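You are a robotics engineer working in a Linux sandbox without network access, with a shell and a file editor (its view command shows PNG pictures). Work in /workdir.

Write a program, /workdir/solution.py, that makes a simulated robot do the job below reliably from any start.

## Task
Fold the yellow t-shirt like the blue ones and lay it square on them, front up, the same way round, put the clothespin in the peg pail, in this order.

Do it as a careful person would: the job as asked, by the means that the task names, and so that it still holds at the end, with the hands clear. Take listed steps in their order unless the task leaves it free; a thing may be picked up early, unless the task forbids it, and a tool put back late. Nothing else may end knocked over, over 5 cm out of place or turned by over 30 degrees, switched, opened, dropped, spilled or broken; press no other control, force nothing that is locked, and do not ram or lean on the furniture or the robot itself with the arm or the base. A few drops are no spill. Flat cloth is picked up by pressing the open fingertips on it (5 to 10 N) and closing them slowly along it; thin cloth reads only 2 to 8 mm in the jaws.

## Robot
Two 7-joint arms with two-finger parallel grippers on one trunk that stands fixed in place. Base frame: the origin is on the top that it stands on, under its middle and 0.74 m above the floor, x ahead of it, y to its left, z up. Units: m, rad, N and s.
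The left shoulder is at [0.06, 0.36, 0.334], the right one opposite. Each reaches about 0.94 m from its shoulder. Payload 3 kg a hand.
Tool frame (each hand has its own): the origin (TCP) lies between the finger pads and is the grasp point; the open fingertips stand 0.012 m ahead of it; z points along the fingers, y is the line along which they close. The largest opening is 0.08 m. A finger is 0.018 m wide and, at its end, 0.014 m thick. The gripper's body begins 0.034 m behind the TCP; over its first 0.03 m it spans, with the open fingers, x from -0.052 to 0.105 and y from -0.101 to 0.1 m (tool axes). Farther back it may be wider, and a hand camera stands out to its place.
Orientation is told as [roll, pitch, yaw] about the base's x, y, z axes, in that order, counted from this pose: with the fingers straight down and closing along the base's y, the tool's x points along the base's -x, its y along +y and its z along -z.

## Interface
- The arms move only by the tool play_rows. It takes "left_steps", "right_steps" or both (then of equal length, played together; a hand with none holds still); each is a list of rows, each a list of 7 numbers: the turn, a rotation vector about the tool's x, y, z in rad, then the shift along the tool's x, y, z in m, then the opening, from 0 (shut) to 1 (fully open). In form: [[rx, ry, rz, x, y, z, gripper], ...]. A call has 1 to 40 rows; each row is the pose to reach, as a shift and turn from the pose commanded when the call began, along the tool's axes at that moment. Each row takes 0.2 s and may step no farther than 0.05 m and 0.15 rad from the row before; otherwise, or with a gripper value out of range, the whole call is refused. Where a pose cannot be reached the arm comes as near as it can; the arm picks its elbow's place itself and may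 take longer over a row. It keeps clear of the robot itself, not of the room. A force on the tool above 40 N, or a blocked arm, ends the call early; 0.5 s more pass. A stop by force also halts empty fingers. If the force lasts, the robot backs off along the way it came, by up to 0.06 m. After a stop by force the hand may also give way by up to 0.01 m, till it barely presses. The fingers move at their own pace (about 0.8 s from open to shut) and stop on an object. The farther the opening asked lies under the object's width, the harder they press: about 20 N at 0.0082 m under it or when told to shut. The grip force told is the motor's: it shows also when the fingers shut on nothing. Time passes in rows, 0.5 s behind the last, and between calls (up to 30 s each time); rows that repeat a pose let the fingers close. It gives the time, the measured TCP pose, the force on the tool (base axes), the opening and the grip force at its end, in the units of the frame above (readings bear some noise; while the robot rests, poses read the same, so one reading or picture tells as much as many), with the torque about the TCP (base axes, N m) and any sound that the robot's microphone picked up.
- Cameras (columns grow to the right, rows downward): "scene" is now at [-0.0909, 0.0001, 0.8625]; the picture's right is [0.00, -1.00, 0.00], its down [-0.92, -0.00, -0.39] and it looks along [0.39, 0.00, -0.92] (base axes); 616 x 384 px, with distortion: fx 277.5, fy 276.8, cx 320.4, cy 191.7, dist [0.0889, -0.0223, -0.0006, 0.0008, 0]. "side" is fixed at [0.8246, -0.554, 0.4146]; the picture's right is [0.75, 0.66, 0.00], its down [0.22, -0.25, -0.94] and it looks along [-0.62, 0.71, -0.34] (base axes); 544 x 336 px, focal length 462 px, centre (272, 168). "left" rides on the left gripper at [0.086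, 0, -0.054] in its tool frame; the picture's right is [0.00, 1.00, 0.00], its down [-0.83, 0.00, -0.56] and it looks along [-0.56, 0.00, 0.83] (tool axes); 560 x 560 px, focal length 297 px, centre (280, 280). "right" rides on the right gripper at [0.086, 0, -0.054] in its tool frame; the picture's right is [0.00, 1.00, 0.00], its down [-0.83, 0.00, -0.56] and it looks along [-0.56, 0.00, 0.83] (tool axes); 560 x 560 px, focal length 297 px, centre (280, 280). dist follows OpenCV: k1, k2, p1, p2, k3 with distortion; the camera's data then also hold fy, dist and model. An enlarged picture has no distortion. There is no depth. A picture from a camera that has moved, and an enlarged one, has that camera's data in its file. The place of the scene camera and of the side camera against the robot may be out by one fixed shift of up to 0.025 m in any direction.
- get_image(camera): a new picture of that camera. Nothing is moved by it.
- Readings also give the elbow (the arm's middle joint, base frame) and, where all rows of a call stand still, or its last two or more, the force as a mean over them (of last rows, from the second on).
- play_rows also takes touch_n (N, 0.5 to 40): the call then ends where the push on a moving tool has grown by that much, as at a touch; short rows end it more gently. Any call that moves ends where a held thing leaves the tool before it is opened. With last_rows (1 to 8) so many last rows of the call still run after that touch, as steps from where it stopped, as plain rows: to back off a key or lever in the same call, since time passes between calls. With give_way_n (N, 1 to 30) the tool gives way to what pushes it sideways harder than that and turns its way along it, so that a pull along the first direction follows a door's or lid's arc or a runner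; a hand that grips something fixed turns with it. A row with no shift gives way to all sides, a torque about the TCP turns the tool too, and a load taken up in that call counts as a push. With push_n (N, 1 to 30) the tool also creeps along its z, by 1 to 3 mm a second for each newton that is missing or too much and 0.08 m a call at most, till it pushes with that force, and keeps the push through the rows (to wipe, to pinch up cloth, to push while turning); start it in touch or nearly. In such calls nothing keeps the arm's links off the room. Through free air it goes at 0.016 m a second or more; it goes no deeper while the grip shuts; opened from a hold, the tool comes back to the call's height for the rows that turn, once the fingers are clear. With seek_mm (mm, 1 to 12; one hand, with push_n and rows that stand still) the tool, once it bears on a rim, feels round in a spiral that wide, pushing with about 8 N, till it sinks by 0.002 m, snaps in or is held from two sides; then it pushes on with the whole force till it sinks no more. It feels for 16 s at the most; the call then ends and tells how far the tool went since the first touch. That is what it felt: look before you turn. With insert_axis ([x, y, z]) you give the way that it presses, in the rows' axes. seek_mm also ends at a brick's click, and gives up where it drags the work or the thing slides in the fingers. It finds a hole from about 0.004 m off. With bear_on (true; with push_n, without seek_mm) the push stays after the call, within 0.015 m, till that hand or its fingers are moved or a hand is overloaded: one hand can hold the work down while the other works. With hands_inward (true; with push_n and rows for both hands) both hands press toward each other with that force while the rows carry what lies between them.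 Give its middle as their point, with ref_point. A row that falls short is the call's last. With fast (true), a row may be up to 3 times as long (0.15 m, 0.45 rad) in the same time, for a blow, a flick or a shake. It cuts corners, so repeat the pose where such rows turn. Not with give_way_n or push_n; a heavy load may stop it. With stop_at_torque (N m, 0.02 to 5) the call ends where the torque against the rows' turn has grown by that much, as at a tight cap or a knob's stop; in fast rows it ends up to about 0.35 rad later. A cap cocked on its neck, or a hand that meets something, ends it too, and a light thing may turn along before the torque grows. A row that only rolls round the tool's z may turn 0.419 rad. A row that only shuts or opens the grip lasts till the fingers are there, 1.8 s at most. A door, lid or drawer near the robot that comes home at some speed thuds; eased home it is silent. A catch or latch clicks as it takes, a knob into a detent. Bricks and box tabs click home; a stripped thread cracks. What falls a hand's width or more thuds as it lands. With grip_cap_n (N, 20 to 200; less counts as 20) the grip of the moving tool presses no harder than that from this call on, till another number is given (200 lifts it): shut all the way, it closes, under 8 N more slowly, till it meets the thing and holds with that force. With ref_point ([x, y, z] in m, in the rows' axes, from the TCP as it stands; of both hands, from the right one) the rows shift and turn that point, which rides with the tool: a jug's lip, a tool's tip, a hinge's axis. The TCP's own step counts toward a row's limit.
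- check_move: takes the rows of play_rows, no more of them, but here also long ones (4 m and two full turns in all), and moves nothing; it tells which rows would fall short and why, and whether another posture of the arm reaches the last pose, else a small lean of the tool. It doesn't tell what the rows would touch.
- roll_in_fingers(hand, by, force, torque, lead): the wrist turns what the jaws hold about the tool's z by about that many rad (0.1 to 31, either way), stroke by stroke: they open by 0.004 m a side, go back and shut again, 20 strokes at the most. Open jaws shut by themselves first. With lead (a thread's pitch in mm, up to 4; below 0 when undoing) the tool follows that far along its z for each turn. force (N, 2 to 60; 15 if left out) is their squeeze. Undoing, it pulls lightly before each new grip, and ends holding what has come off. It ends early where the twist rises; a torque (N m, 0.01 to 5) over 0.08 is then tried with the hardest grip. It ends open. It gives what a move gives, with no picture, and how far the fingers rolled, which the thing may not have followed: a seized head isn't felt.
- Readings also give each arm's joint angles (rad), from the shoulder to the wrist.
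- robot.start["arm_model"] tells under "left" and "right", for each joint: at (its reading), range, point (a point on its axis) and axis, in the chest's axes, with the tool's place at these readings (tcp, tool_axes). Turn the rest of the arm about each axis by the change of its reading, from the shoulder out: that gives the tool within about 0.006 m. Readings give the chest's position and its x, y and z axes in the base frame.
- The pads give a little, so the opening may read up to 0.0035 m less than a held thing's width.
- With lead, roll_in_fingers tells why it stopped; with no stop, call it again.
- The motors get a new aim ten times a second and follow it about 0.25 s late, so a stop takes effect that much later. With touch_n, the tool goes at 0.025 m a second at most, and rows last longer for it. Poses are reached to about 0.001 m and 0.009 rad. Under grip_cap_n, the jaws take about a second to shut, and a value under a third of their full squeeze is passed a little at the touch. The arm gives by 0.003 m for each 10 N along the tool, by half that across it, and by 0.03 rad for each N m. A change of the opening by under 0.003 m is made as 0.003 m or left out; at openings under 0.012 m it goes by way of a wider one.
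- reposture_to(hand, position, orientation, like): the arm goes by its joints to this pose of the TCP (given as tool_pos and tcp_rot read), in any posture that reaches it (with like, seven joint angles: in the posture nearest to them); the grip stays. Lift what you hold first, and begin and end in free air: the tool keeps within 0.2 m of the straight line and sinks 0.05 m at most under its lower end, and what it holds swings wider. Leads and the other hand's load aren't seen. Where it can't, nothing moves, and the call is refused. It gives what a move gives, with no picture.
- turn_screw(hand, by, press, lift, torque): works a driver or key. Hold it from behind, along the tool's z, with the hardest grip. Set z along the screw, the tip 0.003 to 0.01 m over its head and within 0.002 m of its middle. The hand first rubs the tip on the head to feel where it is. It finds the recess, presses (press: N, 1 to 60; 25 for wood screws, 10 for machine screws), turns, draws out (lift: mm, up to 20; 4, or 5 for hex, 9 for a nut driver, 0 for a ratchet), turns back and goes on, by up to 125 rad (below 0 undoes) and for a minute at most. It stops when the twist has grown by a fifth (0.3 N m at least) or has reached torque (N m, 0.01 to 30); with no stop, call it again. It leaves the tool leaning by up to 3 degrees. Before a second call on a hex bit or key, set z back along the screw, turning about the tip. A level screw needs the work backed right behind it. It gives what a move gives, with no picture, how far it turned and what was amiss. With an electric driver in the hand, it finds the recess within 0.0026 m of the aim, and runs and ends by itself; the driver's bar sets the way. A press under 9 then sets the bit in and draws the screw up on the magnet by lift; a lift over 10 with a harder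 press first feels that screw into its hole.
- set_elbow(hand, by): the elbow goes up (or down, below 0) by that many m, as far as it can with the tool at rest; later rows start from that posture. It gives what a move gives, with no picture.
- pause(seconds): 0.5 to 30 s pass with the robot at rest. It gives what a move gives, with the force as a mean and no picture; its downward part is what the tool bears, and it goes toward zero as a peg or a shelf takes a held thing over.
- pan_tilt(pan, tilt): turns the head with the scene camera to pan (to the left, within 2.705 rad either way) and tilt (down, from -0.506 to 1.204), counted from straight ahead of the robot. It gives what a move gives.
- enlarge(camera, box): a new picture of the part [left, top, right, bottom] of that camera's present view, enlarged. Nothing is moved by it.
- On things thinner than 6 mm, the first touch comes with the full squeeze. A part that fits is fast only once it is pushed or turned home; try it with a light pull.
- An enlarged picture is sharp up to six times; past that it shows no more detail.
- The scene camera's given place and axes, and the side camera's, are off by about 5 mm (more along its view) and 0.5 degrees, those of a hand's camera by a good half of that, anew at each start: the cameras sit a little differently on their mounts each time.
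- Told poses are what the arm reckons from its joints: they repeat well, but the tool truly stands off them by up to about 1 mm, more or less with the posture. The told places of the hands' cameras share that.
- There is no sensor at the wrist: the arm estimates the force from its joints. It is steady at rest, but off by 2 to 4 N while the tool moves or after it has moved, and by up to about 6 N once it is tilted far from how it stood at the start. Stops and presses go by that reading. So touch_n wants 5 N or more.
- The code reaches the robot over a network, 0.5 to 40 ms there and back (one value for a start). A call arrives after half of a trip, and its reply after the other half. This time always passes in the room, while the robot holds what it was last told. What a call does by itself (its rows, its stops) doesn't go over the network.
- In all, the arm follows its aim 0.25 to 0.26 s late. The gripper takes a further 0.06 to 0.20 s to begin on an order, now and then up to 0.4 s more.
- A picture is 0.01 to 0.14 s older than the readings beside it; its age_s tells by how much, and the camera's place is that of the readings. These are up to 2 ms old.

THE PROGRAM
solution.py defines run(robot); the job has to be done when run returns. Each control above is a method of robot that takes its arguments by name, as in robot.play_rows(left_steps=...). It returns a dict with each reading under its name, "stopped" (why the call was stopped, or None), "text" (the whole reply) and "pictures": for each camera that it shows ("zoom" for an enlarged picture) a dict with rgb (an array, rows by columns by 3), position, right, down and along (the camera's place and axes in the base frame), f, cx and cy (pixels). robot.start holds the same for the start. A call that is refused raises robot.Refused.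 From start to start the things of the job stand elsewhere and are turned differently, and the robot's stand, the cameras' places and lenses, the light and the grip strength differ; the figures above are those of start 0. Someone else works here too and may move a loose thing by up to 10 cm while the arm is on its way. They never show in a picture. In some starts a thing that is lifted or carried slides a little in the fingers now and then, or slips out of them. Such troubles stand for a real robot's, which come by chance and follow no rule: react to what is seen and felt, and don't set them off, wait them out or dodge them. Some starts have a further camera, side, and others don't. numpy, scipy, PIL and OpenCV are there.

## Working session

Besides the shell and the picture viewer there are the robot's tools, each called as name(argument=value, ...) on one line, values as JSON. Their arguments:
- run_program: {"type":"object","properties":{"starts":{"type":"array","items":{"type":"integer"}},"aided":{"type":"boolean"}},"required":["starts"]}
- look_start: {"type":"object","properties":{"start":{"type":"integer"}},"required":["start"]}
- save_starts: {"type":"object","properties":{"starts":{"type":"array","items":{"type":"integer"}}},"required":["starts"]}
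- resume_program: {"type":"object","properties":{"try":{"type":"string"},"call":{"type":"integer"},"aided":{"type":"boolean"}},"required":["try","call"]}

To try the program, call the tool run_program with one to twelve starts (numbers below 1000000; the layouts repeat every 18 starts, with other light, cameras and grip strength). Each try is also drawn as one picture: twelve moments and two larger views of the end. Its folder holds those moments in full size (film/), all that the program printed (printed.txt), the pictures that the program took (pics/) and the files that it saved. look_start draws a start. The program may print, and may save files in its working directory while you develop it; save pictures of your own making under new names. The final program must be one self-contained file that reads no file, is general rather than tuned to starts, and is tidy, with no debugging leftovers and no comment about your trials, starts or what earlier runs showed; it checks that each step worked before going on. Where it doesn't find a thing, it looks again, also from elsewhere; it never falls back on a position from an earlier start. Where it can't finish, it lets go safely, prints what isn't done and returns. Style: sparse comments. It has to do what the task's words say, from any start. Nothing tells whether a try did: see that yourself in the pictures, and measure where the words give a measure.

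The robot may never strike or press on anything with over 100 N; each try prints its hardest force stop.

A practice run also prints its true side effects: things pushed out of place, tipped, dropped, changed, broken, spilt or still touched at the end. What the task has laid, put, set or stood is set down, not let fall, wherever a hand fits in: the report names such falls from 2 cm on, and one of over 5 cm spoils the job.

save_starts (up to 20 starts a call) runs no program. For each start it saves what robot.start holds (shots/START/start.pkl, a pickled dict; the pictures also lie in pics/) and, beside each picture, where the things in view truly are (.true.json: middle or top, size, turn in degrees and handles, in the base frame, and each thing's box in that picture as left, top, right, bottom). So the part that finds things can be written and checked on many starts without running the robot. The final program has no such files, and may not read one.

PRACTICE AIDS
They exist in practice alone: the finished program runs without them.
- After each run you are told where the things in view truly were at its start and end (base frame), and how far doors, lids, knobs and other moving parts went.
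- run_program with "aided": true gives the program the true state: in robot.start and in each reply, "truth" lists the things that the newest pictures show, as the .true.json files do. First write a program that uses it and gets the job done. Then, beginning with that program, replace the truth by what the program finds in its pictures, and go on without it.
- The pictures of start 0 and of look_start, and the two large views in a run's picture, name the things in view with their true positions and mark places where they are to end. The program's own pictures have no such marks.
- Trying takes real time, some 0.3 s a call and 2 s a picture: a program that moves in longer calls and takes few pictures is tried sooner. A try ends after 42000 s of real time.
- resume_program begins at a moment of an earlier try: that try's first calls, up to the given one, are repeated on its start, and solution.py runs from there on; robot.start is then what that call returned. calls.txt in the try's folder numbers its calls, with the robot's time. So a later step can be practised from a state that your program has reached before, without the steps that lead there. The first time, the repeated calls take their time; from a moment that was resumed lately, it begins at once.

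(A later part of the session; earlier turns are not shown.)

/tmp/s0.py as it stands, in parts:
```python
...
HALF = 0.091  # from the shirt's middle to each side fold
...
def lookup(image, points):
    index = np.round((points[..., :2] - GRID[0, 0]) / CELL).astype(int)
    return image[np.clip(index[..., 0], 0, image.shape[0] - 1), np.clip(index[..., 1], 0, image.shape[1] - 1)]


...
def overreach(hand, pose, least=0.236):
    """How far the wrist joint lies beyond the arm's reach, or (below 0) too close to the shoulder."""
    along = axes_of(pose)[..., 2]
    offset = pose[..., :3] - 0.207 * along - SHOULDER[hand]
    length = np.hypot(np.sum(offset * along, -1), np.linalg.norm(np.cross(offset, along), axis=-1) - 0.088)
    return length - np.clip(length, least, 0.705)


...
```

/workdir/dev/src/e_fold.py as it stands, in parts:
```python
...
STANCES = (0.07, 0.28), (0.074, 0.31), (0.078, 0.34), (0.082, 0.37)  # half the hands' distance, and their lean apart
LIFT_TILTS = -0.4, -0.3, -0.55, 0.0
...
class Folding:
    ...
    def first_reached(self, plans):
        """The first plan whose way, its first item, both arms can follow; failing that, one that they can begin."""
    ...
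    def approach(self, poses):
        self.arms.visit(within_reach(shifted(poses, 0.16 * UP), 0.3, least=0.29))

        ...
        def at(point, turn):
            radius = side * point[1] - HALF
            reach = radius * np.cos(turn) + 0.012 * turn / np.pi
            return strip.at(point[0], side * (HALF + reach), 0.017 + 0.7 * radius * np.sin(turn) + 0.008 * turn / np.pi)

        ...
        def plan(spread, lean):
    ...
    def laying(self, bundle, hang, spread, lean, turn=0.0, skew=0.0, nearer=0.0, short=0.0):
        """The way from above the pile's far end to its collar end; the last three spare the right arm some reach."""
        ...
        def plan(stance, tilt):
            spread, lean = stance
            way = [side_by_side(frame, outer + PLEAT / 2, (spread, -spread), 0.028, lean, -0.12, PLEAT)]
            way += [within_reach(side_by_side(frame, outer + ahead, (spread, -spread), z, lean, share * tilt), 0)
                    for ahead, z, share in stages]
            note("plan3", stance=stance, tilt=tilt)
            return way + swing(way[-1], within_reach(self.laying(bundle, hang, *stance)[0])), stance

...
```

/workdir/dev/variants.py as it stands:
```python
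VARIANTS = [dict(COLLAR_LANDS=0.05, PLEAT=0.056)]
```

```bash
cd /workdir; sed -n 900,1280p solution.py; cat dev/final.py; cat dev/mk.sh
```

```text
                     for ahead, z in ((0.015, 0.065), (0, 0.028))], step=0.03)
            arms.let_go(-frame.axes[0], OPEN_BUNDLE + smoothing(0.03))
            raise Failed("the lower layers stayed behind")

    def lift_bundle(self, bundle):
        """Pinches all layers of the open end and carries the shirt over the pile; gives how it hangs and is held."""
        arms, frame = self.arms, bundle.frame
        outer = np.mean([edge(bundle.points, 0, -1, w - 0.008, w + 0.008) for w in (-0.07, 0.07)]) - 0.003
        hang = bundle.length / 2 - outer - PLEAT + 0.015
        stages = ((0.055, 0.07, 0.7), (0.1, 0.11, 1),
                  (PLEAT + 0.6 * hang, 0.015 + hang, 1), (PLEAT + 0.75 * hang, 0.29, 0.7))

        def plan(stance, tilt):
            spread, lean = stance
            way = [side_by_side(frame, outer + PLEAT / 2, (spread, -spread), 0.028, lean, -0.12, PLEAT)]
            way += [within_reach(side_by_side(frame, outer + ahead, (spread, -spread), z, lean, share * tilt), 0)
                    for ahead, z, share in stages]
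            return way + swing(way[-1], within_reach(self.laying(bundle, hang, *stance)[0])), stance

        self.approach(plan(STANCES[0], 0)[0][0])
        way, stance = self.first_reached(plan(*one) for one in itertools.product(STANCES, LIFT_TILTS))
        self.take(way[0], bundle.mask, 0.01, force=9, drift=frame.axes[0])
        way, = self.first_reached([plan(stance, tilt)[0][1:]] for tilt in LIFT_TILTS)
        arms.go(way[:2], step=0.03)
        self.check_layers(frame, outer, *stance)
        arms.go(way[2:4], step=0.035)
        arms.go(way[4:], step=0.04)
        return hang, *stance

    def way_down(self, bundle, held, turn):
        """The plainest way of laying that the arms can follow."""
        tries = sorted(itertools.product((0, 0.1, 0.2, 0.3), (0, 0.004, 0.008, 0.012, 0.016), (0, 0.008, 0.016)),
                       key=lambda one: one @ np.array([1, 22, 15]))
        ways = [self.laying(bundle, *held, turn, *one) for one in tries]
        beyond = np.array([overreach("right", way[1:, 1]).max() for way in ways])
        ways = [way for way, far in zip(ways, beyond) if far < beyond.min() + 0.003][:3]
        return self.first_reached([[within_reach(way[0], 0), *way[1:]]] for way in ways)[0]

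    def askew(self, bundle, last):
        """The turn that the half-laid shirt will have on the pile once the hands are at their last poses."""
        pile, middles, weights = self.room.pile, [], []
        local, far = pile.frame.local(GRID), pile.length / 2 - 0.04
        views = self.arms.views(PILE_TOP + 0.004)
        for view, sign in zip(views, (1, -1)):
            with suppress(Failed):
                side = edge(local[blob(view.cloth & (np.abs(local) < 0.14).all(-1))], 1, sign, far - 0.02, far + 0.02)
                sight = view.camera["position"] - pile.frame.at(far, side, PILE_TOP)
                middles.append(side - sign * bundle.width / 2)
                weights.append(sight[2] ** 2 / (sight @ sight))
        hands = pile.frame.local(last).mean(0)
        turn = (np.average(middles, weights=weights) - hands[1]) / (far - hands[0]) if middles else 0.0
        return turn if abs(turn) < 0.3 else 0.0

    def lay_on_pile(self):
        """Lays the folded shirt on the pile, the fold first."""
        arms, room = self.arms, self.room
        views = arms.look(room.pile.frame.origin, room.pile.frame.angle + np.pi / 2, PILE_TOP)
        room.pile = room.seek(find_pile, PILE_TOP - 0.004, [view.camera for view in views])
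        arms.home()
        bundle = self.find_bundle()
        held = self.lift_bundle(bundle)
        views = arms.views(PILE_TOP - 0.004)
        if stray_area(room.pile.mask, views, "blue") > 0.00035:
            room.pile = find_pile(views)
        turn = 0.0
        for tries_left in (2, 1, 0):
            way = self.way_down(bundle, held, turn)
            arms.go(way[:4], step=0.025)
            error = self.askew(bundle, way[-1])
            if abs(error) < 0.03 + 0.01 * (2 - tries_left) or not tries_left:
                break
            arms.go(way[2::-1], step=0.03)
            turn -= 0.8 * error
        arms.go(way[4:], step=0.025)
        arms.let_go(-room.pile.frame.axes[0], OPEN_BUNDLE + smoothing(0.03))

    def check_pile(self):
        """Notes whether the shirt lies front up with its corners over the pile's."""
        pile = self.room.pile
        views = self.arms.look(pile.frame.origin, pile.frame.angle + np.pi / 2, PILE_TOP + 0.012)
        laid = Box(cloth_in(views), pile.frame.angle)
        off = np.abs((laid.corners - pile.corners) @ pile.frame.axes.T).max()
        self.square = off < 0.025 and max(area(view.red & laid.mask) for view in views) > 0.001


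# The clothespin

# A grip is the jaws' turn against the pin, their pitch, and their place along and beside the pin.
GRIPS = np.linspace(-1, 1, 11), (-0.35, -0.18, 0, 0.3, 0.6, 0.75), (-0.024, 0, 0.024), (-0.02, -0.01, 0, 0.01, 0.02)
GRIP_COSTS = 1, 0.3, 10, 20
# A release is the hand's yaw, pitch and roll, and its shift toward the open table.
RELEASES = np.arange(12) * np.pi / 6, (-0.2, 0, 0.2, 0.4, 0.6), (-0.2, 0, 0.2), (0, 0.012)


def comfort(hand, *points):
    """How well the worst of the points lies within this arm's range."""
    radii = np.array([np.linalg.norm(from_foot(hand, point)) for point in points])
    return np.minimum(radii - 0.2, 0.84 - radii).min()


def twist(hand, pose):
    """How far the hand is turned from having its camera toward its own foot."""
    return (pose[5] - heading(from_foot(hand, pose))) * (1 if hand == "left" else -1)


def likely(hand, pose):
    """Whether the pose is near enough to the arm's range to be worth asking about."""
    return abs(overreach(hand, pose)) < 0.015 and twist(hand, pose) < 1.75


def from_robot(pose):
    """The distance of the gripper's body from the robot's feet."""
    return lookup(FROM_ROBOT, pose[:3] + BODY @ axes_of(pose).T).min()


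def toward_open(point, distance):
    return np.append(distance * unit(heading(np.array([0.55, 0.0]) - point[:2])), 0)


def entry(hand, pose):
    """A pose high up on the open side of the given one."""
    return within_reach([shifted(pose, toward_open(pose, 0.18) + (0.22 - pose[2]) * UP)], 0.33, [hand])[0]


def grasp_pose(hand, pin, turn, pitch, along=0.0, aside=0.0):
    """Jaws that stand askew or aside open wider, and bring the pin in line as they close."""
    opening = 0.034 + 0.03 * abs(np.sin(turn)) + 1.6 * abs(aside)
    z = 0.0015 + 0.012 * np.cos(pitch) + 0.009 * abs(np.sin(pitch))
    return pose_at(hand, pin.moved(along, 0, turn).at(0, aside, z), pin.angle + turn, pitch, opening)


def grasp_way(hand, pin, *grip):
    """Entry, hover, near and grasp."""
    grasp = grasp_pose(hand, pin, *grip)
    back = -axes_of(grasp)[:, 2]
    hover = within_reach([shifted(grasp, 0.06 * back)], 0, [hand])[0]
    return np.array([entry(hand, grasp), hover, shifted(grasp, 0.016 * back), grasp])


def shortlist(rated):
    return [choice for cost, choice in sorted(rated, key=lambda one: one[0])[:250]]


class Tidying:
    def __init__(self, arms, room):
        self.arms, self.room = arms, room
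        self.blocked = {hand: [] for hand in HANDS}  # grasps on the way to which the arm was stopped
        self.beyond = {hand: np.zeros(GRID.shape[:2], bool) for hand in HANDS}  # where the pail was out of reach
        self.empty = np.zeros(GRID.shape[:2], bool)  # where a closer look found no pin

    def pin_places(self):
        room = self.room
        return room.on_table(0.01) & (distance_from(room.pail) > PAIL_RADIUS - 0.015) & ~room.pile.mask

    def search(self):
        """Looks from one place after another till the pail and a convincing pin have shown; gives the likeliest pin."""
        room, seen, pin = self.room, [], None
        for count, cameras in enumerate(room.stations()):
            seen += cameras
            # In few pictures a finger can pass for the pail, so at first it is sought only about where it stood.
            around = count > 1 or room.pail is not None and distance_from(room.pail) < 0.15
            pail = find_pail(seen, room.on_table(0) & around)
            if pail is not None:
                room.pail = pail
                doubt, pin = best_of((misfit + camera["position"][2] + 2 * lookup(self.empty, frame.origin), frame)
                                     for camera in seen for misfit, frame in find_pins(camera, self.pin_places()))
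                if doubt < 1.7:
                    break
        if pail is None:
            raise Failed("the pail is nowhere to be seen")
        return pin

    def make_room(self, hand, far=0.0):
        """Parks the other arm straight ahead; the left one up to far to its side, but short of the wall."""
        if hand == "left":
            self.arms.park("right", 0.0)
        else:
            free = [bearing for bearing in np.linspace(0, far, 12)
                    if self.room.table.local(SHOULDER["left"][:2] + 0.5 * unit(bearing))[0] > 0.15 - TABLE_DEPTH]
            self.arms.park("left", max(free, default=0.0))

    def clear(self, hand, way, heights):
        dense = self.arms.filled(way, [hand], 0.02)[:, 0]
        return all(pose[2] >= lowest_hand(pose, heights) for pose in dense) and self.arms.reaches(way, [hand])

    def choose_grasp(self, hand, pin):
        """The plainest grip that keeps the hand clear of everything."""
        heights, rated = self.room.heights(), []
        for flip, turn, *rest in itertools.product((0, np.pi), *GRIPS):
            grasp = grasp_pose(hand, pin, turn + flip, *rest)
            if (grasp[6] < JAWS and likely(hand, grasp) and from_robot(grasp) > -0.02
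                    and grasp[2] >= lowest_hand(grasp, heights)):
                cost = np.abs([turn, *rest]) @ GRIP_COSTS + 0.12 * abs(twist(hand, grasp))
                cost += 40 * abs(overreach(hand, grasp)) + 4 * abs(overreach(hand, grasp, 0.33))
                cost -= 8 * min(from_robot(grasp), 0.07)
                cost += 2 * sum(np.abs(grasp - other)[3:6].max() < 0.6 for other in self.blocked[hand])
                rated.append((cost, (turn + flip, *rest)))
        for grip in shortlist(rated):
            if self.clear(hand, grasp_way(hand, pin, *grip), heights):
                return grip
        return None

    def look_closer(self, hand, pin, way):
        """Goes to the way's hovering pose and gives the pin as seen from there."""
        arms = self.arms
        try:
            arms.go(way[:2], [hand])
        except Failed:
            self.blocked[hand].append(way[-1])
            raise
        _, seen = best_of((misfit + 10 * np.linalg.norm(frame.origin - pin.origin), frame)
                          for misfit, frame in find_pins(arms.picture(hand), self.pin_places()))
        if seen is None:
            self.empty |= distance_from(pin.origin) < 0.03
            arms.go(way[:1], [hand])
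            raise Failed("the clothespin is no longer where it was")
        return Frame(seen.origin, pin.angle + wrap(2 * (seen.angle - pin.angle)) / 2)

    def pick(self, hand, pin, grip):
        """Takes the pin; gives its two ends in tool axes, and the pitch at which it lies level."""
        arms = self.arms
        for _ in range(4):
            way = grasp_way(hand, pin, *grip)
            before, pin = pin, self.look_closer(hand, pin, way)
            near = np.linalg.norm(pin.origin - before.origin) < 0.025
            if near and self.clear(hand, grasp_way(hand, pin, *grip)[1:], self.room.heights()):
                break
            arms.go(way[:1], [hand])
            grip = self.choose_grasp(hand, pin)
            if grip is None:
                raise Failed("the clothespin is out of this hand's reach")
        else:
            raise Failed("the clothespin doesn't stay put")
        way = grasp_way(hand, pin, *grip)
        grasp = way[-1]
        arms.go(way[1:3], [hand], step=0.03, slack=0.008)
        arms.go([grasp], [hand], step=0.005, slack=0.005, touch_n=15)
        arms.go([shifted(grasp, 0, opening) for opening in (0.02, 0)], [hand])
        arms.go(shifted(way[2::-1], 0, 0), [hand], step=0.03)
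        if not arms.holds(hand, PIN_WIDTH):
            raise Failed("the fingers missed the clothespin")
        along = -grip[2] * np.sign(np.cos(grip[0])) + np.array([-0.5, 0.5]) * PIN_LENGTH
        return np.array([np.append(one * unit(grasp[5]), 0.005 - grasp[2]) for one in along]) @ axes_of(grasp), grip[1]

    def way_into_pail(self, hand, ends):
        """Entry, hover and the pose that brings the pin closest to the pail's bottom."""
        heights, rated = self.room.heights(), []
        # The pail narrows downward; the fingers keep farther from its wall than the pin has to.
        narrow, wide = (np.clip((distance_from(self.room.pail) - radius) / 0.16, 0.012, PAIL_TOP + 0.004)
                        for radius in (0.036, 0.044))
        for yaw, pitch, roll, aside in itertools.product(*RELEASES):
            pose = pose_at(hand, np.append(self.room.pail, 0), yaw, pitch, 0, roll)
            pin = ends @ axes_of(pose).T
            pose[:2] += toward_open(pose, aside)[:2] - 0.7 * pin[:, :2].mean(0)
            pose[2] = max(lowest(pose, heights, BODY) + 0.001, lowest(pose, narrow, FINGERS), lowest(pose, wide, ends))
            hover = shifted(pose, (PAIL_TOP + 0.018 - pose[2] - min(pin[:, 2].min(), -0.012)) * UP)
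            if likely(hand, pose) and likely(hand, hover) and pose[2] + pin[:, 2].mean() < 0.058:
                cost = pose[2] + pin[:, 2].mean() + 0.3 * aside + 0.002 * abs(twist(hand, pose))
                cost -= 0.1 * min(from_robot(pose), 0.12)
                rated.append((cost, np.array([entry(hand, pose), hover, pose])))
        for way in shortlist(rated):
            if self.arms.reaches(way, [hand]):
                return way
        self.beyond[hand] |= distance_from(self.room.pail) < 0.03
        raise Failed("this hand doesn't reach the pail")

    def over_pail(self, hand, ends):
        """Brings the hand over the pail, wherever that stands now, and gives the way into it."""
        arms, room = self.arms, self.room
        for _ in range(4):
            way = self.way_into_pail(hand, ends)
            arms.go(way[:2], [hand], step=0.035)
            cameras, around = [arms.picture(hand)], distance_from(room.pail) < 0.14
            pail = find_pail(cameras, around)
            if pail is not None and np.linalg.norm(pail - room.pail) < 0.025:
                nearby = shifted(way, np.append(pail - room.pail, 0))
                if arms.reaches(nearby[1:], [hand]):
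                    room.pail = pail
                    return nearby
            if pail is None:
                arms.go([within_reach([shifted(way[1], 0.15 * UP)], 0.3, [hand])], [hand], slack=0.1)
                cameras.append(arms.picture(hand))
            arms.go(way[:1], [hand])
            if pail is None:
                pail = find_pail(cameras + [room.scene()] + [arms.picture(one) for one in HANDS], around)
                if pail is None:
                    raise Failed("the pail is no longer where it was")
                if np.linalg.norm(pail - room.pail) < 0.008:
                    return way
            room.pail = pail
        raise Failed("the pail doesn't stay put")

    def check_pail(self, hand, way):
        self.arms.go(shifted(way[1:2], 0, 0.028), [hand], step=0.025)
        inside = pin_in_pail(self.arms.picture(hand), self.room.pail)
        self.arms.go(shifted(way[:1], 0, 0.028), [hand])
        if not inside:
            raise Failed("the clothespin doesn't show in the pail")

    def deliver(self, hand, ends):
        arms = self.arms
        way = self.over_pail(hand, ends)
        arms.go([way[1]], [hand], step=0.02, slack=0.008)
        arms.go([way[2]], [hand], step=0.005, slack=0.008, touch_n=12)
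        arms.go([shifted(way[2], 0, 0.028)] * 2, [hand])
        self.check_pail(hand, way)

    def set_down(self, hand, pitch):
        """Lays the pin on the open table, for another try."""
        arms, spot = self.arms, self.room.open_spot
        sideways = (pitch < 0) * (-1.5 if hand == "left" else 1.5)
        way = shifted(grasp_way(hand, Frame(spot, heading(from_foot(hand, spot))), sideways, pitch), 0.002 * UP, 0)
        now = arms.pose(hand)
        arms.go([shifted(now, max(0.16 - now[2], 0) * UP), entry(hand, now), *way[:3]], [hand], slack=0.1)
        arms.go([way[3]], [hand], step=0.005, touch_n=10)
        arms.go(shifted(way[[3, 3, 2, 1]], 0, 0.03), [hand])

    def carry(self, hand, pin, grip):
        ends, pitch = self.pick(hand, pin, grip)
        try:
            if self.arms.wound_up():
                self.arms.home()
            self.make_room(hand)
            self.deliver(hand, ends)
        except Failed:
            if self.arms.holds(hand, PIN_WIDTH):
                self.arms.home()
                self.make_room(hand)
                self.set_down(hand, pitch)
            raise

    def put_away(self):
        pin = self.search()
        pail = self.room.pail
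        if pin is None:
            hand = max(HANDS, key=lambda one: comfort(one, pail))
            self.arms.home()
            self.make_room(hand)
            return self.check_pail(hand, self.over_pail(hand, np.zeros((2, 3))))
        hands = sorted(HANDS, key=lambda one: (lookup(self.beyond[one], pail), -comfort(one, pin.origin, pail)))
        # From afar the pin may seem a little deeper in a corner than it is; the closer look tells.
        for doubt, far, hand in itertools.product((0, 0.02), (1.1, 0.0), hands):
            self.arms.home()
            self.make_room(hand, far)
            guess = Frame(pin.origin + toward_open(pin.origin, doubt)[:2], pin.angle)
            grip = self.choose_grasp(hand, guess)
            if grip is not None:
                return self.carry(hand, guess, grip)
        raise Failed("neither hand reaches the clothespin")


def attempt(step, room, tries):
    """Makes the step, clearing the hands after each failure; tells whether it worked."""
    for _ in range(tries):
        try:
            step()
            return True
        except room.arms.errors as error:
            print(f"{step.__name__.replace('_', ' ')}: {error}")
            room.withdraw()
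    return False


def run(robot):
    arms = Arms(robot)
    room = Room(arms)
    folding, tidying = Folding(arms, room), Tidying(arms, room)
    if not all(attempt(step, room, 4) for step in (folding.turn_over, folding.fold_side, folding.fold_half)):
        return print("not done: folding the shirt, laying it on the pile, putting the clothespin in the pail")
    if not all(attempt(step, room, 4) for step in (folding.lay_on_pile, folding.check_pile)):
        return print("not done: laying the shirt on the pile, putting the clothespin in the pail")
    print("done: the shirt lies square on the pile" if folding.square else "not done: squaring the shirt on the pile")
    if not attempt(tidying.put_away, room, 8):
        return print("not done: putting the clothespin in the pail")
    print("done: the clothespin is in the pail")
import glob,re
text=''.join(open(p).read() for p in sorted(glob.glob('/workdir/dev/src/[a-xz]_*.py')))
lines=[l for l in text.split('\n') if not re.match(r'\s*(note|trace|snap|show|keep|truth|setup)\(',l)]
out='\n'.join(lines)
open('/workdir/solution.py','w').write(out)
compile(out,'solution.py','exec')
print(len(lines),'lines')
for i,l in enumerate(lines,1):
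    if len(l)>120: print(i,len(l),l.strip()[:60])
#!/bin/bash
cd /workdir/dev; cat src/[a-x]_*.py src/y_debug.py variants.py ${1:-src/z_run.py} > ../solution.py
```

```bash
cd /workdir/dev; grep -n "lookup(low" -B4 -A4 src/c_plan.py; grep -n "def lift_bundle" -A40 src/e_fold.py; cat layparams2.py; cat mock.py | head -80
```

```text
57-                margins += pair_margins(*ends((0.1, shirt.span - 0.03), (end - 0.02, shirt.half - 0.02)), tall)
58-                margins += pair_margins(*across(0.85 * end), nearest=0.3)
59-                for u in (0.02, end):
60-                    margins += pair_margins(*across(u), tall, farthest=0.765)
61:                    margins += [lookup(low, at(u, w * (HALF + 0.065))) - 0.02 for w in (1, -1)]
62-                risk = np.exp(-np.clip(margins, -0.2, 0.2) / 0.012).sum(0)
63-                index = np.argmin(risk)
64-                if risk[index] < best[0]:
65-                    best = (risk[index], Frame(spots[index], angle), side, order)
221:    def lift_bundle(self, bundle):
222-        """Pinches all layers of the open end and carries the shirt over the pile; gives how it hangs and is held."""
223-        arms, frame = self.arms, bundle.frame
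224-        outer = np.mean([edge(bundle.points, 0, -1, w - 0.008, w + 0.008) for w in (-0.07, 0.07)]) - 0.003
225-        hang = bundle.length / 2 - outer - PLEAT + 0.015
226-        stages = ((0.055, 0.07, 0.7), (0.1, 0.11, 1),
227-                  (PLEAT + 0.6 * hang, 0.015 + hang, 1), (PLEAT + 0.75 * hang, 0.29, 0.7))
228-
229-        def plan(stance, tilt):
230-            spread, lean = stance
231-            way = [side_by_side(frame, outer + PLEAT / 2, (spread, -spread), 0.028, lean, -0.12, PLEAT)]
232-            way += [within_reach(side_by_side(frame, outer + ahead, (spread, -spread), z, lean, share * tilt), 0)
233-                    for ahead, z, share in stages]
234-            note("plan3", stance=stance, tilt=tilt)
235-            return way + swing(way[-1], within_reach(self.laying(bundle, hang, *stance)[0])), stance
236-
237-        self.approach(plan(STANCES[0], 0)[0][0])
238-        way, stance = self.first_reached(plan(*one) for one in itertools.product(STANCES, LIFT_TILTS))
239-        self.take(way[0], bundle.mask, 0.01, force=9, drift=frame.axes[0])
240-        way, = self.first_reached([plan(stance, tilt)[0][1:]] for tilt in LIFT_TILTS)
241-        arms.go(way[:2], step=0.03)
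242-        self.check_layers(frame, outer, *stance)
243-        arms.go(way[2:4], step=0.035)
244-        arms.go(way[4:], step=0.04)
245-        return hang, *stance
246-
247-    def way_down(self, bundle, held, turn):
248-        """The plainest way of laying that the arms can follow."""
249-        tries = sorted(itertools.product((0, 0.1, 0.2, 0.3), (0, 0.004, 0.008, 0.012, 0.016), (0, 0.008, 0.016)),
250-                       key=lambda one: one @ np.array([1, 22, 15]))
251-        ways = [self.laying(bundle, *held, turn, *one) for one in tries]
252-        beyond = np.array([overreach("right", way[1:, 1]).max() for way in ways])
253-        note("lay", first=tries[np.flatnonzero(beyond < beyond.min() + 0.003)[0]], beyond=beyond.min(), turn=turn)
254-        ways = [way for way, far in zip(ways, beyond) if far < beyond.min() + 0.003][:3]
255-        return self.first_reached([[within_reach(way[0], 0), *way[1:]]] for way in ways)[0]
256-
257-    def askew(self, bundle, last):
258-        """The turn that the half-laid shirt will have on the pile once the hands are at their last poses."""
259-        pile, middles, weights = self.room.pile, [], []
260-        local, far = pile.frame.local(GRID), pile.length / 2 - 0.04
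261-        views = self.arms.views(PILE_TOP + 0.004)
from moved import *
import cam as C, types
for i in (7,10,11):
    b=C.truth(i)['pile']; f=Frame(b['centre'],np.radians(b['yaw']-90))
    room=types.SimpleNamespace(pile=types.SimpleNamespace(frame=f)); job=Folding(None,room); bundle=types.SimpleNamespace(length=0.22,width=0.18)
    hang=0.11+0.113-PLEAT+0.015
    w=job.laying(bundle,hang,0.07,0.28); print(i,'over',overreach('right',w[:,1]).round(3).tolist(),'roll',w[:,1,3].round(2).tolist(),'pitch',w[:,1,4].round(2).tolist())
    for st in STANCES:
        tries=sorted(itertools.product((0,0.1,0.2,0.3),(0,0.004,0.008,0.012,0.016),(0,0.008,0.016)),key=lambda one:one@np.array([1,22,15]))
        ways=[job.laying(bundle,hang,*st,0,*one) for one in tries]; be=np.array([overreach('right',w[1:,1]).max() for w in ways])
        k=np.flatnonzero(be<be.min()+0.003)[0]; print('   ',st,tries[k],round(be[k],4))
import sys, os, io, contextlib, numpy as np, cv2
import cam as C
from scipy.spatial.transform import Rotation as Rot
src=open('/workdir/solution.py').read(); M={}; exec(compile(src,'solution.py','exec'),M)
globals().update({k:v for k,v in M.items() if not k.startswith('__')})
M['pin_in_pail']=lambda *a:True; M['keep']=lambda *a:None; M['snap']=lambda *a:None; M['show']=lambda *a:None; M['trace']=lambda *a:None
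SHAPE=[(0,0),(-.012,.062),(.03,.155),(.088,.252),(.175,.207),(.16,.166),(.435,.1665)]
def stretch(hand,pose):
    along = axes_of(pose)[:, 2]; offset = pose[:3] - 0.207 * along - SHOULDER[hand]
    return np.hypot(offset @ along, np.linalg.norm(np.cross(offset, along)) - 0.088)
class Mock:
    mock=1
    def check_move(s,**k):
        assert all(len(v)<=40 for v in k.values()); return dict(text='every row is in reach')
    def reposture_to(s,hand,position,orientation,like):
        s.st=dict(s.st,**{hand+'_tool_pos':position,hand+'_tcp_rot':orientation}); return s.st
    class Refused(Exception): pass
    def __init__(s,i):
        s.start=C.start(i); s.t=C.truth(i); s.st={k:v for k,v in s.start.items() if k!='pictures'}; s.time=0
        c=np.array(s.t['shirt']['own_corners']); n=np.array(s.t['shirt']['neck']); f=Frame(n,heading((c[0]+c[1])/2-n))
        s.cloth=[f.at(u,w,0.003) for u,w in SHAPE]+[f.at(u,-w,0.003) for u,w in SHAPE[::-1]]
        s.pile=Frame(s.t['pile']['centre'],np.radians(s.t['pile']['yaw']-90))
        v=View(s.start['pictures']['scene'],0); s.B=s.t['shirt']['neck'][1]>0.1
        s.worst={h:[9,0] for h in HANDS}; s.stage=''; s.log=[]; s.head=s.start['pictures']['scene']
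    def cam(s,name):
        if name=='scene': c=dict(s.head)
        else:
            R=axes_of(np.r_[0,0,0,s.st[name+'_tcp_rot']]); p=np.array(s.st[name+'_tool_pos'])
            c=dict(position=p+R@[0.086,0,-0.054],right=R@[0,1,0],down=R@[-0.829,0,-0.559],along=R@[-0.559,0,0.829],f=297,cx=280,cy=280,rgb=np.zeros((560,560,3)))
        im=np.zeros(c['rgb'].shape,np.uint8); im[:]=(170,160,150)
        def poly(P,col):
            P=np.array(P,float); P=np.vstack([np.linspace(a,b,30) for a,b in zip(P,np.roll(P,-1,0))])
            d=P-c['position']; dep=np.maximum(d@c['along'],0.02)
            px=project(c,P) if c.get('dist') is not None else np.stack([280+297*(d@c['right'])/dep,280+297*(d@c['down'])/dep],-1)-0.5
            px=px[~((px[:,0]==-9)&(px[:,1]==-9))]
            if len(px)>2: cv2.fillPoly(im,[np.round(px*16).astype(np.int32)],col,cv2.LINE_AA,4)
        T=Frame((0,0),np.radians(-46)) if s.B else Frame((0,0),0)
        poly([T.at(u,w) for u,w in ([(-.35,-.5),(.41,-.5),(.41,1),(-.35,1)] if s.B else [(-.09,-.72),(.665,-.72),(.665,.58),(-.09,.58)])],(105,130,112))
        poly([s.pile.at(a*.11,b*.087,0.04) for a,b in [(1,1),(1,-1),(-1,-1),(-1,1)]],(75,105,145))
        poly([s.pile.at(-.075+.015*np.cos(a),.04*np.sin(a),0.04) for a in np.arange(0,6.28,.5)],(45,65,90))
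        pc=s.t['pail']['centre']
        for z in np.linspace(0,.085,9): poly([[pc[0]+(.045+z*.176)*np.cos(a),pc[1]+(.045+z*.176)*np.sin(a),z] for a in np.arange(0,6.28,.3)],(180,175,168))
        pf=Frame(s.t['pin']['centre'],np.radians(s.t['pin']['yaw']))
        poly([pf.at(a*.036,b*.006,0.008) for a,b in [(1,1),(1,-1),(-1,-1),(-1,1)]],(170,125,85))
        poly(s.cloth,(200,160,65)); c['rgb']=im; return c
    def get_image(s,camera): return dict(s.st,pictures={camera:s.cam(camera)})
    def play_rows(s,left_steps=None,right_steps=None,**kw):
        st=dict(s.st); seq={}
        for h,rows in (('left',left_steps),('right',right_steps)):
            p0=np.array(st[h+'_tool_pos']); R0=axes_of(np.r_[0,0,0,st[h+'_tcp_rot']])
            if not rows: seq[h]=[np.r_[p0,st[h+'_tcp_rot'],0]]*40; continue
            assert len(rows)<=40; n=len(rows); pp,RR=p0,R0; seq[h]=[]
            for r in rows:
                p=p0+R0@r[3:6]; R=R0@Rot.from_rotvec(r[:3]).as_matrix()
                assert np.linalg.norm(p-pp)<=0.05 and Rot.from_matrix(RR.T@R).magnitude()<=0.15,(h,np.linalg.norm(p-pp),Rot.from_matrix(RR.T@R).magnitude())
                pp,RR=p,R; e=Rot.from_matrix(R@np.diag([-1.,1,-1])).as_euler('xyz'); P=np.r_[p,e,r[6]]; seq[h].append(P)
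                d=stretch(h,P); rad=np.linalg.norm(from_foot(h,P)); rel=np.degrees(pose_at(h,p,e[2])[5]-heading(from_foot(h,P)))*(1 if h=='right' else -1)
                if d<0.225 or d>0.712 or rel<-110 or rel>200: s.log.append((s.stage,h,round(d,3),round(rad,3),round(rel),P[:6].round(2).tolist()))
            st[h+'_tool_pos']=list(p); st[h+'_tcp_rot']=list(e); st[h+'_opening']=max(0.011,r[6]*0.08)
        for a,b in list(zip(seq['left'],seq['right']))[:n]:
            g=min(np.linalg.norm(a[:3]-0.25*axes_of(a)[:,2]-b[:3]+0.25*axes_of(b)[:,2])-0.235,np.linalg.norm(a[:3]-b[:3])-0.12)
            if g<0: s.log.append((s.stage,'hands',round(g,3)))
        s.time+=0.2*n+0.5; st['time']=s.time; s.st=st; return st
def test(i):
    r=Mock(i); arms=Arms(r); room=Room(arms); job=Folding(arms,room); tid=Tidying(arms,room)
    def stage(n,o=job): r.stage=n; t=r.time; getattr(o,n)(); return round(r.time-t,1)
    T=[stage('turn_over')]
    f,sd,h=job.strip,job.side,M['HALF']
    r.cloth=[f.at(u,sd*w,0.003) for u,w in SHAPE+[(.435,-h),(0.003,-h),(-.012,-.062)]]
    T+=[stage('fold_side')]
    r.cloth=[f.at(u,w,0.005) for u,w in [(0,0),(-.012,.062),(.003,h),(.435,h),(.435,-h),(.003,-h),(-.012,-.062)]]
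    T+=[stage('fold_half')]
    r.cloth=[f.at(u,w,0.01) for u,w in [(.215,h),(.435,h),(.435,-h),(.215,-h)]]
    go=job.arms.let_go
    def lg(*a,**k):
        r.cloth=[r.pile.at(a_*.11,b*h,0.055) for a_,b in [(1,1),(1,-1),(-1,-1),(-1,1)]]; return go(*a,**k)
    job.arms.let_go=lg
    Folding.check_layers=lambda *a:None; M["truth"]=lambda *a:None
    T+=[stage('lay_on_pile'),stage('check_pile'),stage('put_away',tid)]
    room.withdraw()
```

```bash
cd /workdir/dev; python - <<'E'
p='src/c_plan.py'; s=open(p).read()
a="""                    margins += [lookup(low, at(u, w * (HALF + 0.065))) - 0.02 for w in (1, -1)]
"""
s=s.replace(a,a+"""                margins += [lookup(low, at(end - 0.08, w * 0.18)) for w in (1, -1)]
""")
open(p,'w').write(s)
p='src/e_fold.py'; s=open(p).read()
s=s.replace("""        self.approach(plan(STANCES[0], 0)[0][0])
        way, stance = self.first_reached(plan(*one) for one in itertools.product(STANCES, LIFT_TILTS))
""","""        # A wider stance spares the right arm some reach at a far pile.
        far = overreach("right", self.laying(bundle, hang, *STANCES[0])[1:, 1]).max() > 0.018
        stances = STANCES[2:] if far else STANCES
        self.approach(plan(stances[0], 0)[0][0])
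        way, stance = self.first_reached(plan(*one) for one in itertools.product(stances, LIFT_TILTS))
""")
s=s.replace("np.array([1, 22, 15]))","np.array([1, 22, 10]))")
open(p,'w').write(s)
E
diff -r src src_046; sed -i 's/\[1,22,15\]/[1,22,10]/' layparams2.py; python final.py; python layparams2.py; tail -15 mock.py; timeout 550 python mock.py 1 10 11 14 17 2>&1 | tail -30
```

```text
diff -r src/c_plan.py src_046/c_plan.py
62d61
<                 margins += [lookup(low, at(end - 0.08, w * 0.18)) for w in (1, -1)]
diff -r src/e_fold.py src_046/e_fold.py
237,241c237,238
<         # A wider stance spares the right arm some reach at a far pile.
<         far = overreach("right", self.laying(bundle, hang, *STANCES[0])[1:, 1]).max() > 0.018
<         stances = STANCES[2:] if far else STANCES
<         self.approach(plan(stances[0], 0)[0][0])
<         way, stance = self.first_reached(plan(*one) for one in itertools.product(stances, LIFT_TILTS))
---
>         self.approach(plan(STANCES[0], 0)[0][0])
>         way, stance = self.first_reached(plan(*one) for one in itertools.product(STANCES, LIFT_TILTS))
253c250
<                        key=lambda one: one @ np.array([1, 22, 10]))
---
>                        key=lambda one: one @ np.array([1, 22, 15]))
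1279 lines
7 over [0.015, 0.016, 0.008, 0.0, 0.002, 0.006] roll [-0.3, -0.3, -0.2, -0.1, -0.1, -0.1] pitch [-0.85, -0.85, -0.85, -0.83, -0.83, -0.81]
    (0.07, 0.28) (0.1, 0.004, 0) 0.0026
    (0.074, 0.31) (0.1, 0, 0) 0.0026
    (0.078, 0.34) (0.1, 0, 0) 0.0001
    (0.082, 0.37) (0, 0.004, 0) 0.0007
10 over [0.0, 0.0, 0.0, 0.0, 0.01, 0.025] roll [0.0, 0.0, 0.0, 0.1, 0.3, 0.3] pitch [-0.36, -0.32, -0.39, -0.53, -0.79, -0.77]
    (0.07, 0.28) (0, 0.016, 0.016) 0.0025
    (0.074, 0.31) (0, 0.012, 0.016) 0.0029
    (0.078, 0.34) (0, 0.016, 0) 0.0026
    (0.082, 0.37) (0, 0.008, 0.016) 0.0001
11 over [0.043, 0.045, 0.031, 0.014, 0.008, 0.011] roll [-0.4, -0.3, -0.3, -0.2, -0.2, -0.1] pitch [-0.85, -0.85, -0.85, -0.85, -0.81, -0.81]
    (0.07, 0.28) (0.2, 0.012, 0) 0.0004
    (0.074, 0.31) (0.2, 0.008, 0) 0.0007
    (0.078, 0.34) (0.2, 0.004, 0) 0.0009
    (0.082, 0.37) (0.2, 0, 0) 0.0011
    go=job.arms.let_go
    def lg(*a,**k):
        r.cloth=[r.pile.at(a_*.11,b*h,0.055) for a_,b in [(1,1),(1,-1),(-1,-1),(-1,1)]]; return go(*a,**k)
    job.arms.let_go=lg
    Folding.check_layers=lambda *a:None; M["truth"]=lambda *a:None
    T+=[stage('lay_on_pile'),stage('check_pile'),stage('put_away',tid)]
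    room.withdraw()
    print(i,'times',T)
    seen={}
    for l in r.log: seen.setdefault(l[:2],[]).append(l)
    for k,v in seen.items(): print('    ',len(v),min(v,key=lambda l:l[2]) if v[0][2]<0.5 else max(v,key=lambda l:l[2]))
    return r,job
if __name__=='__main__':
    if len(sys.argv)>2 or len(sys.argv)==1: M['note']=lambda tag,**k: (note(tag,**k) if tag in os.environ.get('TAGS','').split() else None)
    for i in ([int(a) for a in sys.argv[1:]] or range(18)): test(i)
1 times [30.3, 13.7, 19.1, 27.2, 1.7, 25.0]
10 times [28.3, 13.7, 18.9, 32.2, 2.9, 28.8]
     3 ('lay_on_pile', 'right', np.float64(0.721), np.float64(0.914), -31, [0.48, 0.45, 0.09, 0.36, -0.85, 0.56])
11 times [31.3, 22.7, 24.5, 36.2, 6.1, 27.2]
14 times [29.9, 13.9, 19.1, 26.8, 1.7, 27.0]
17 times [29.9, 13.7, 19.1, 26.8, 1.7, 26.0]
```

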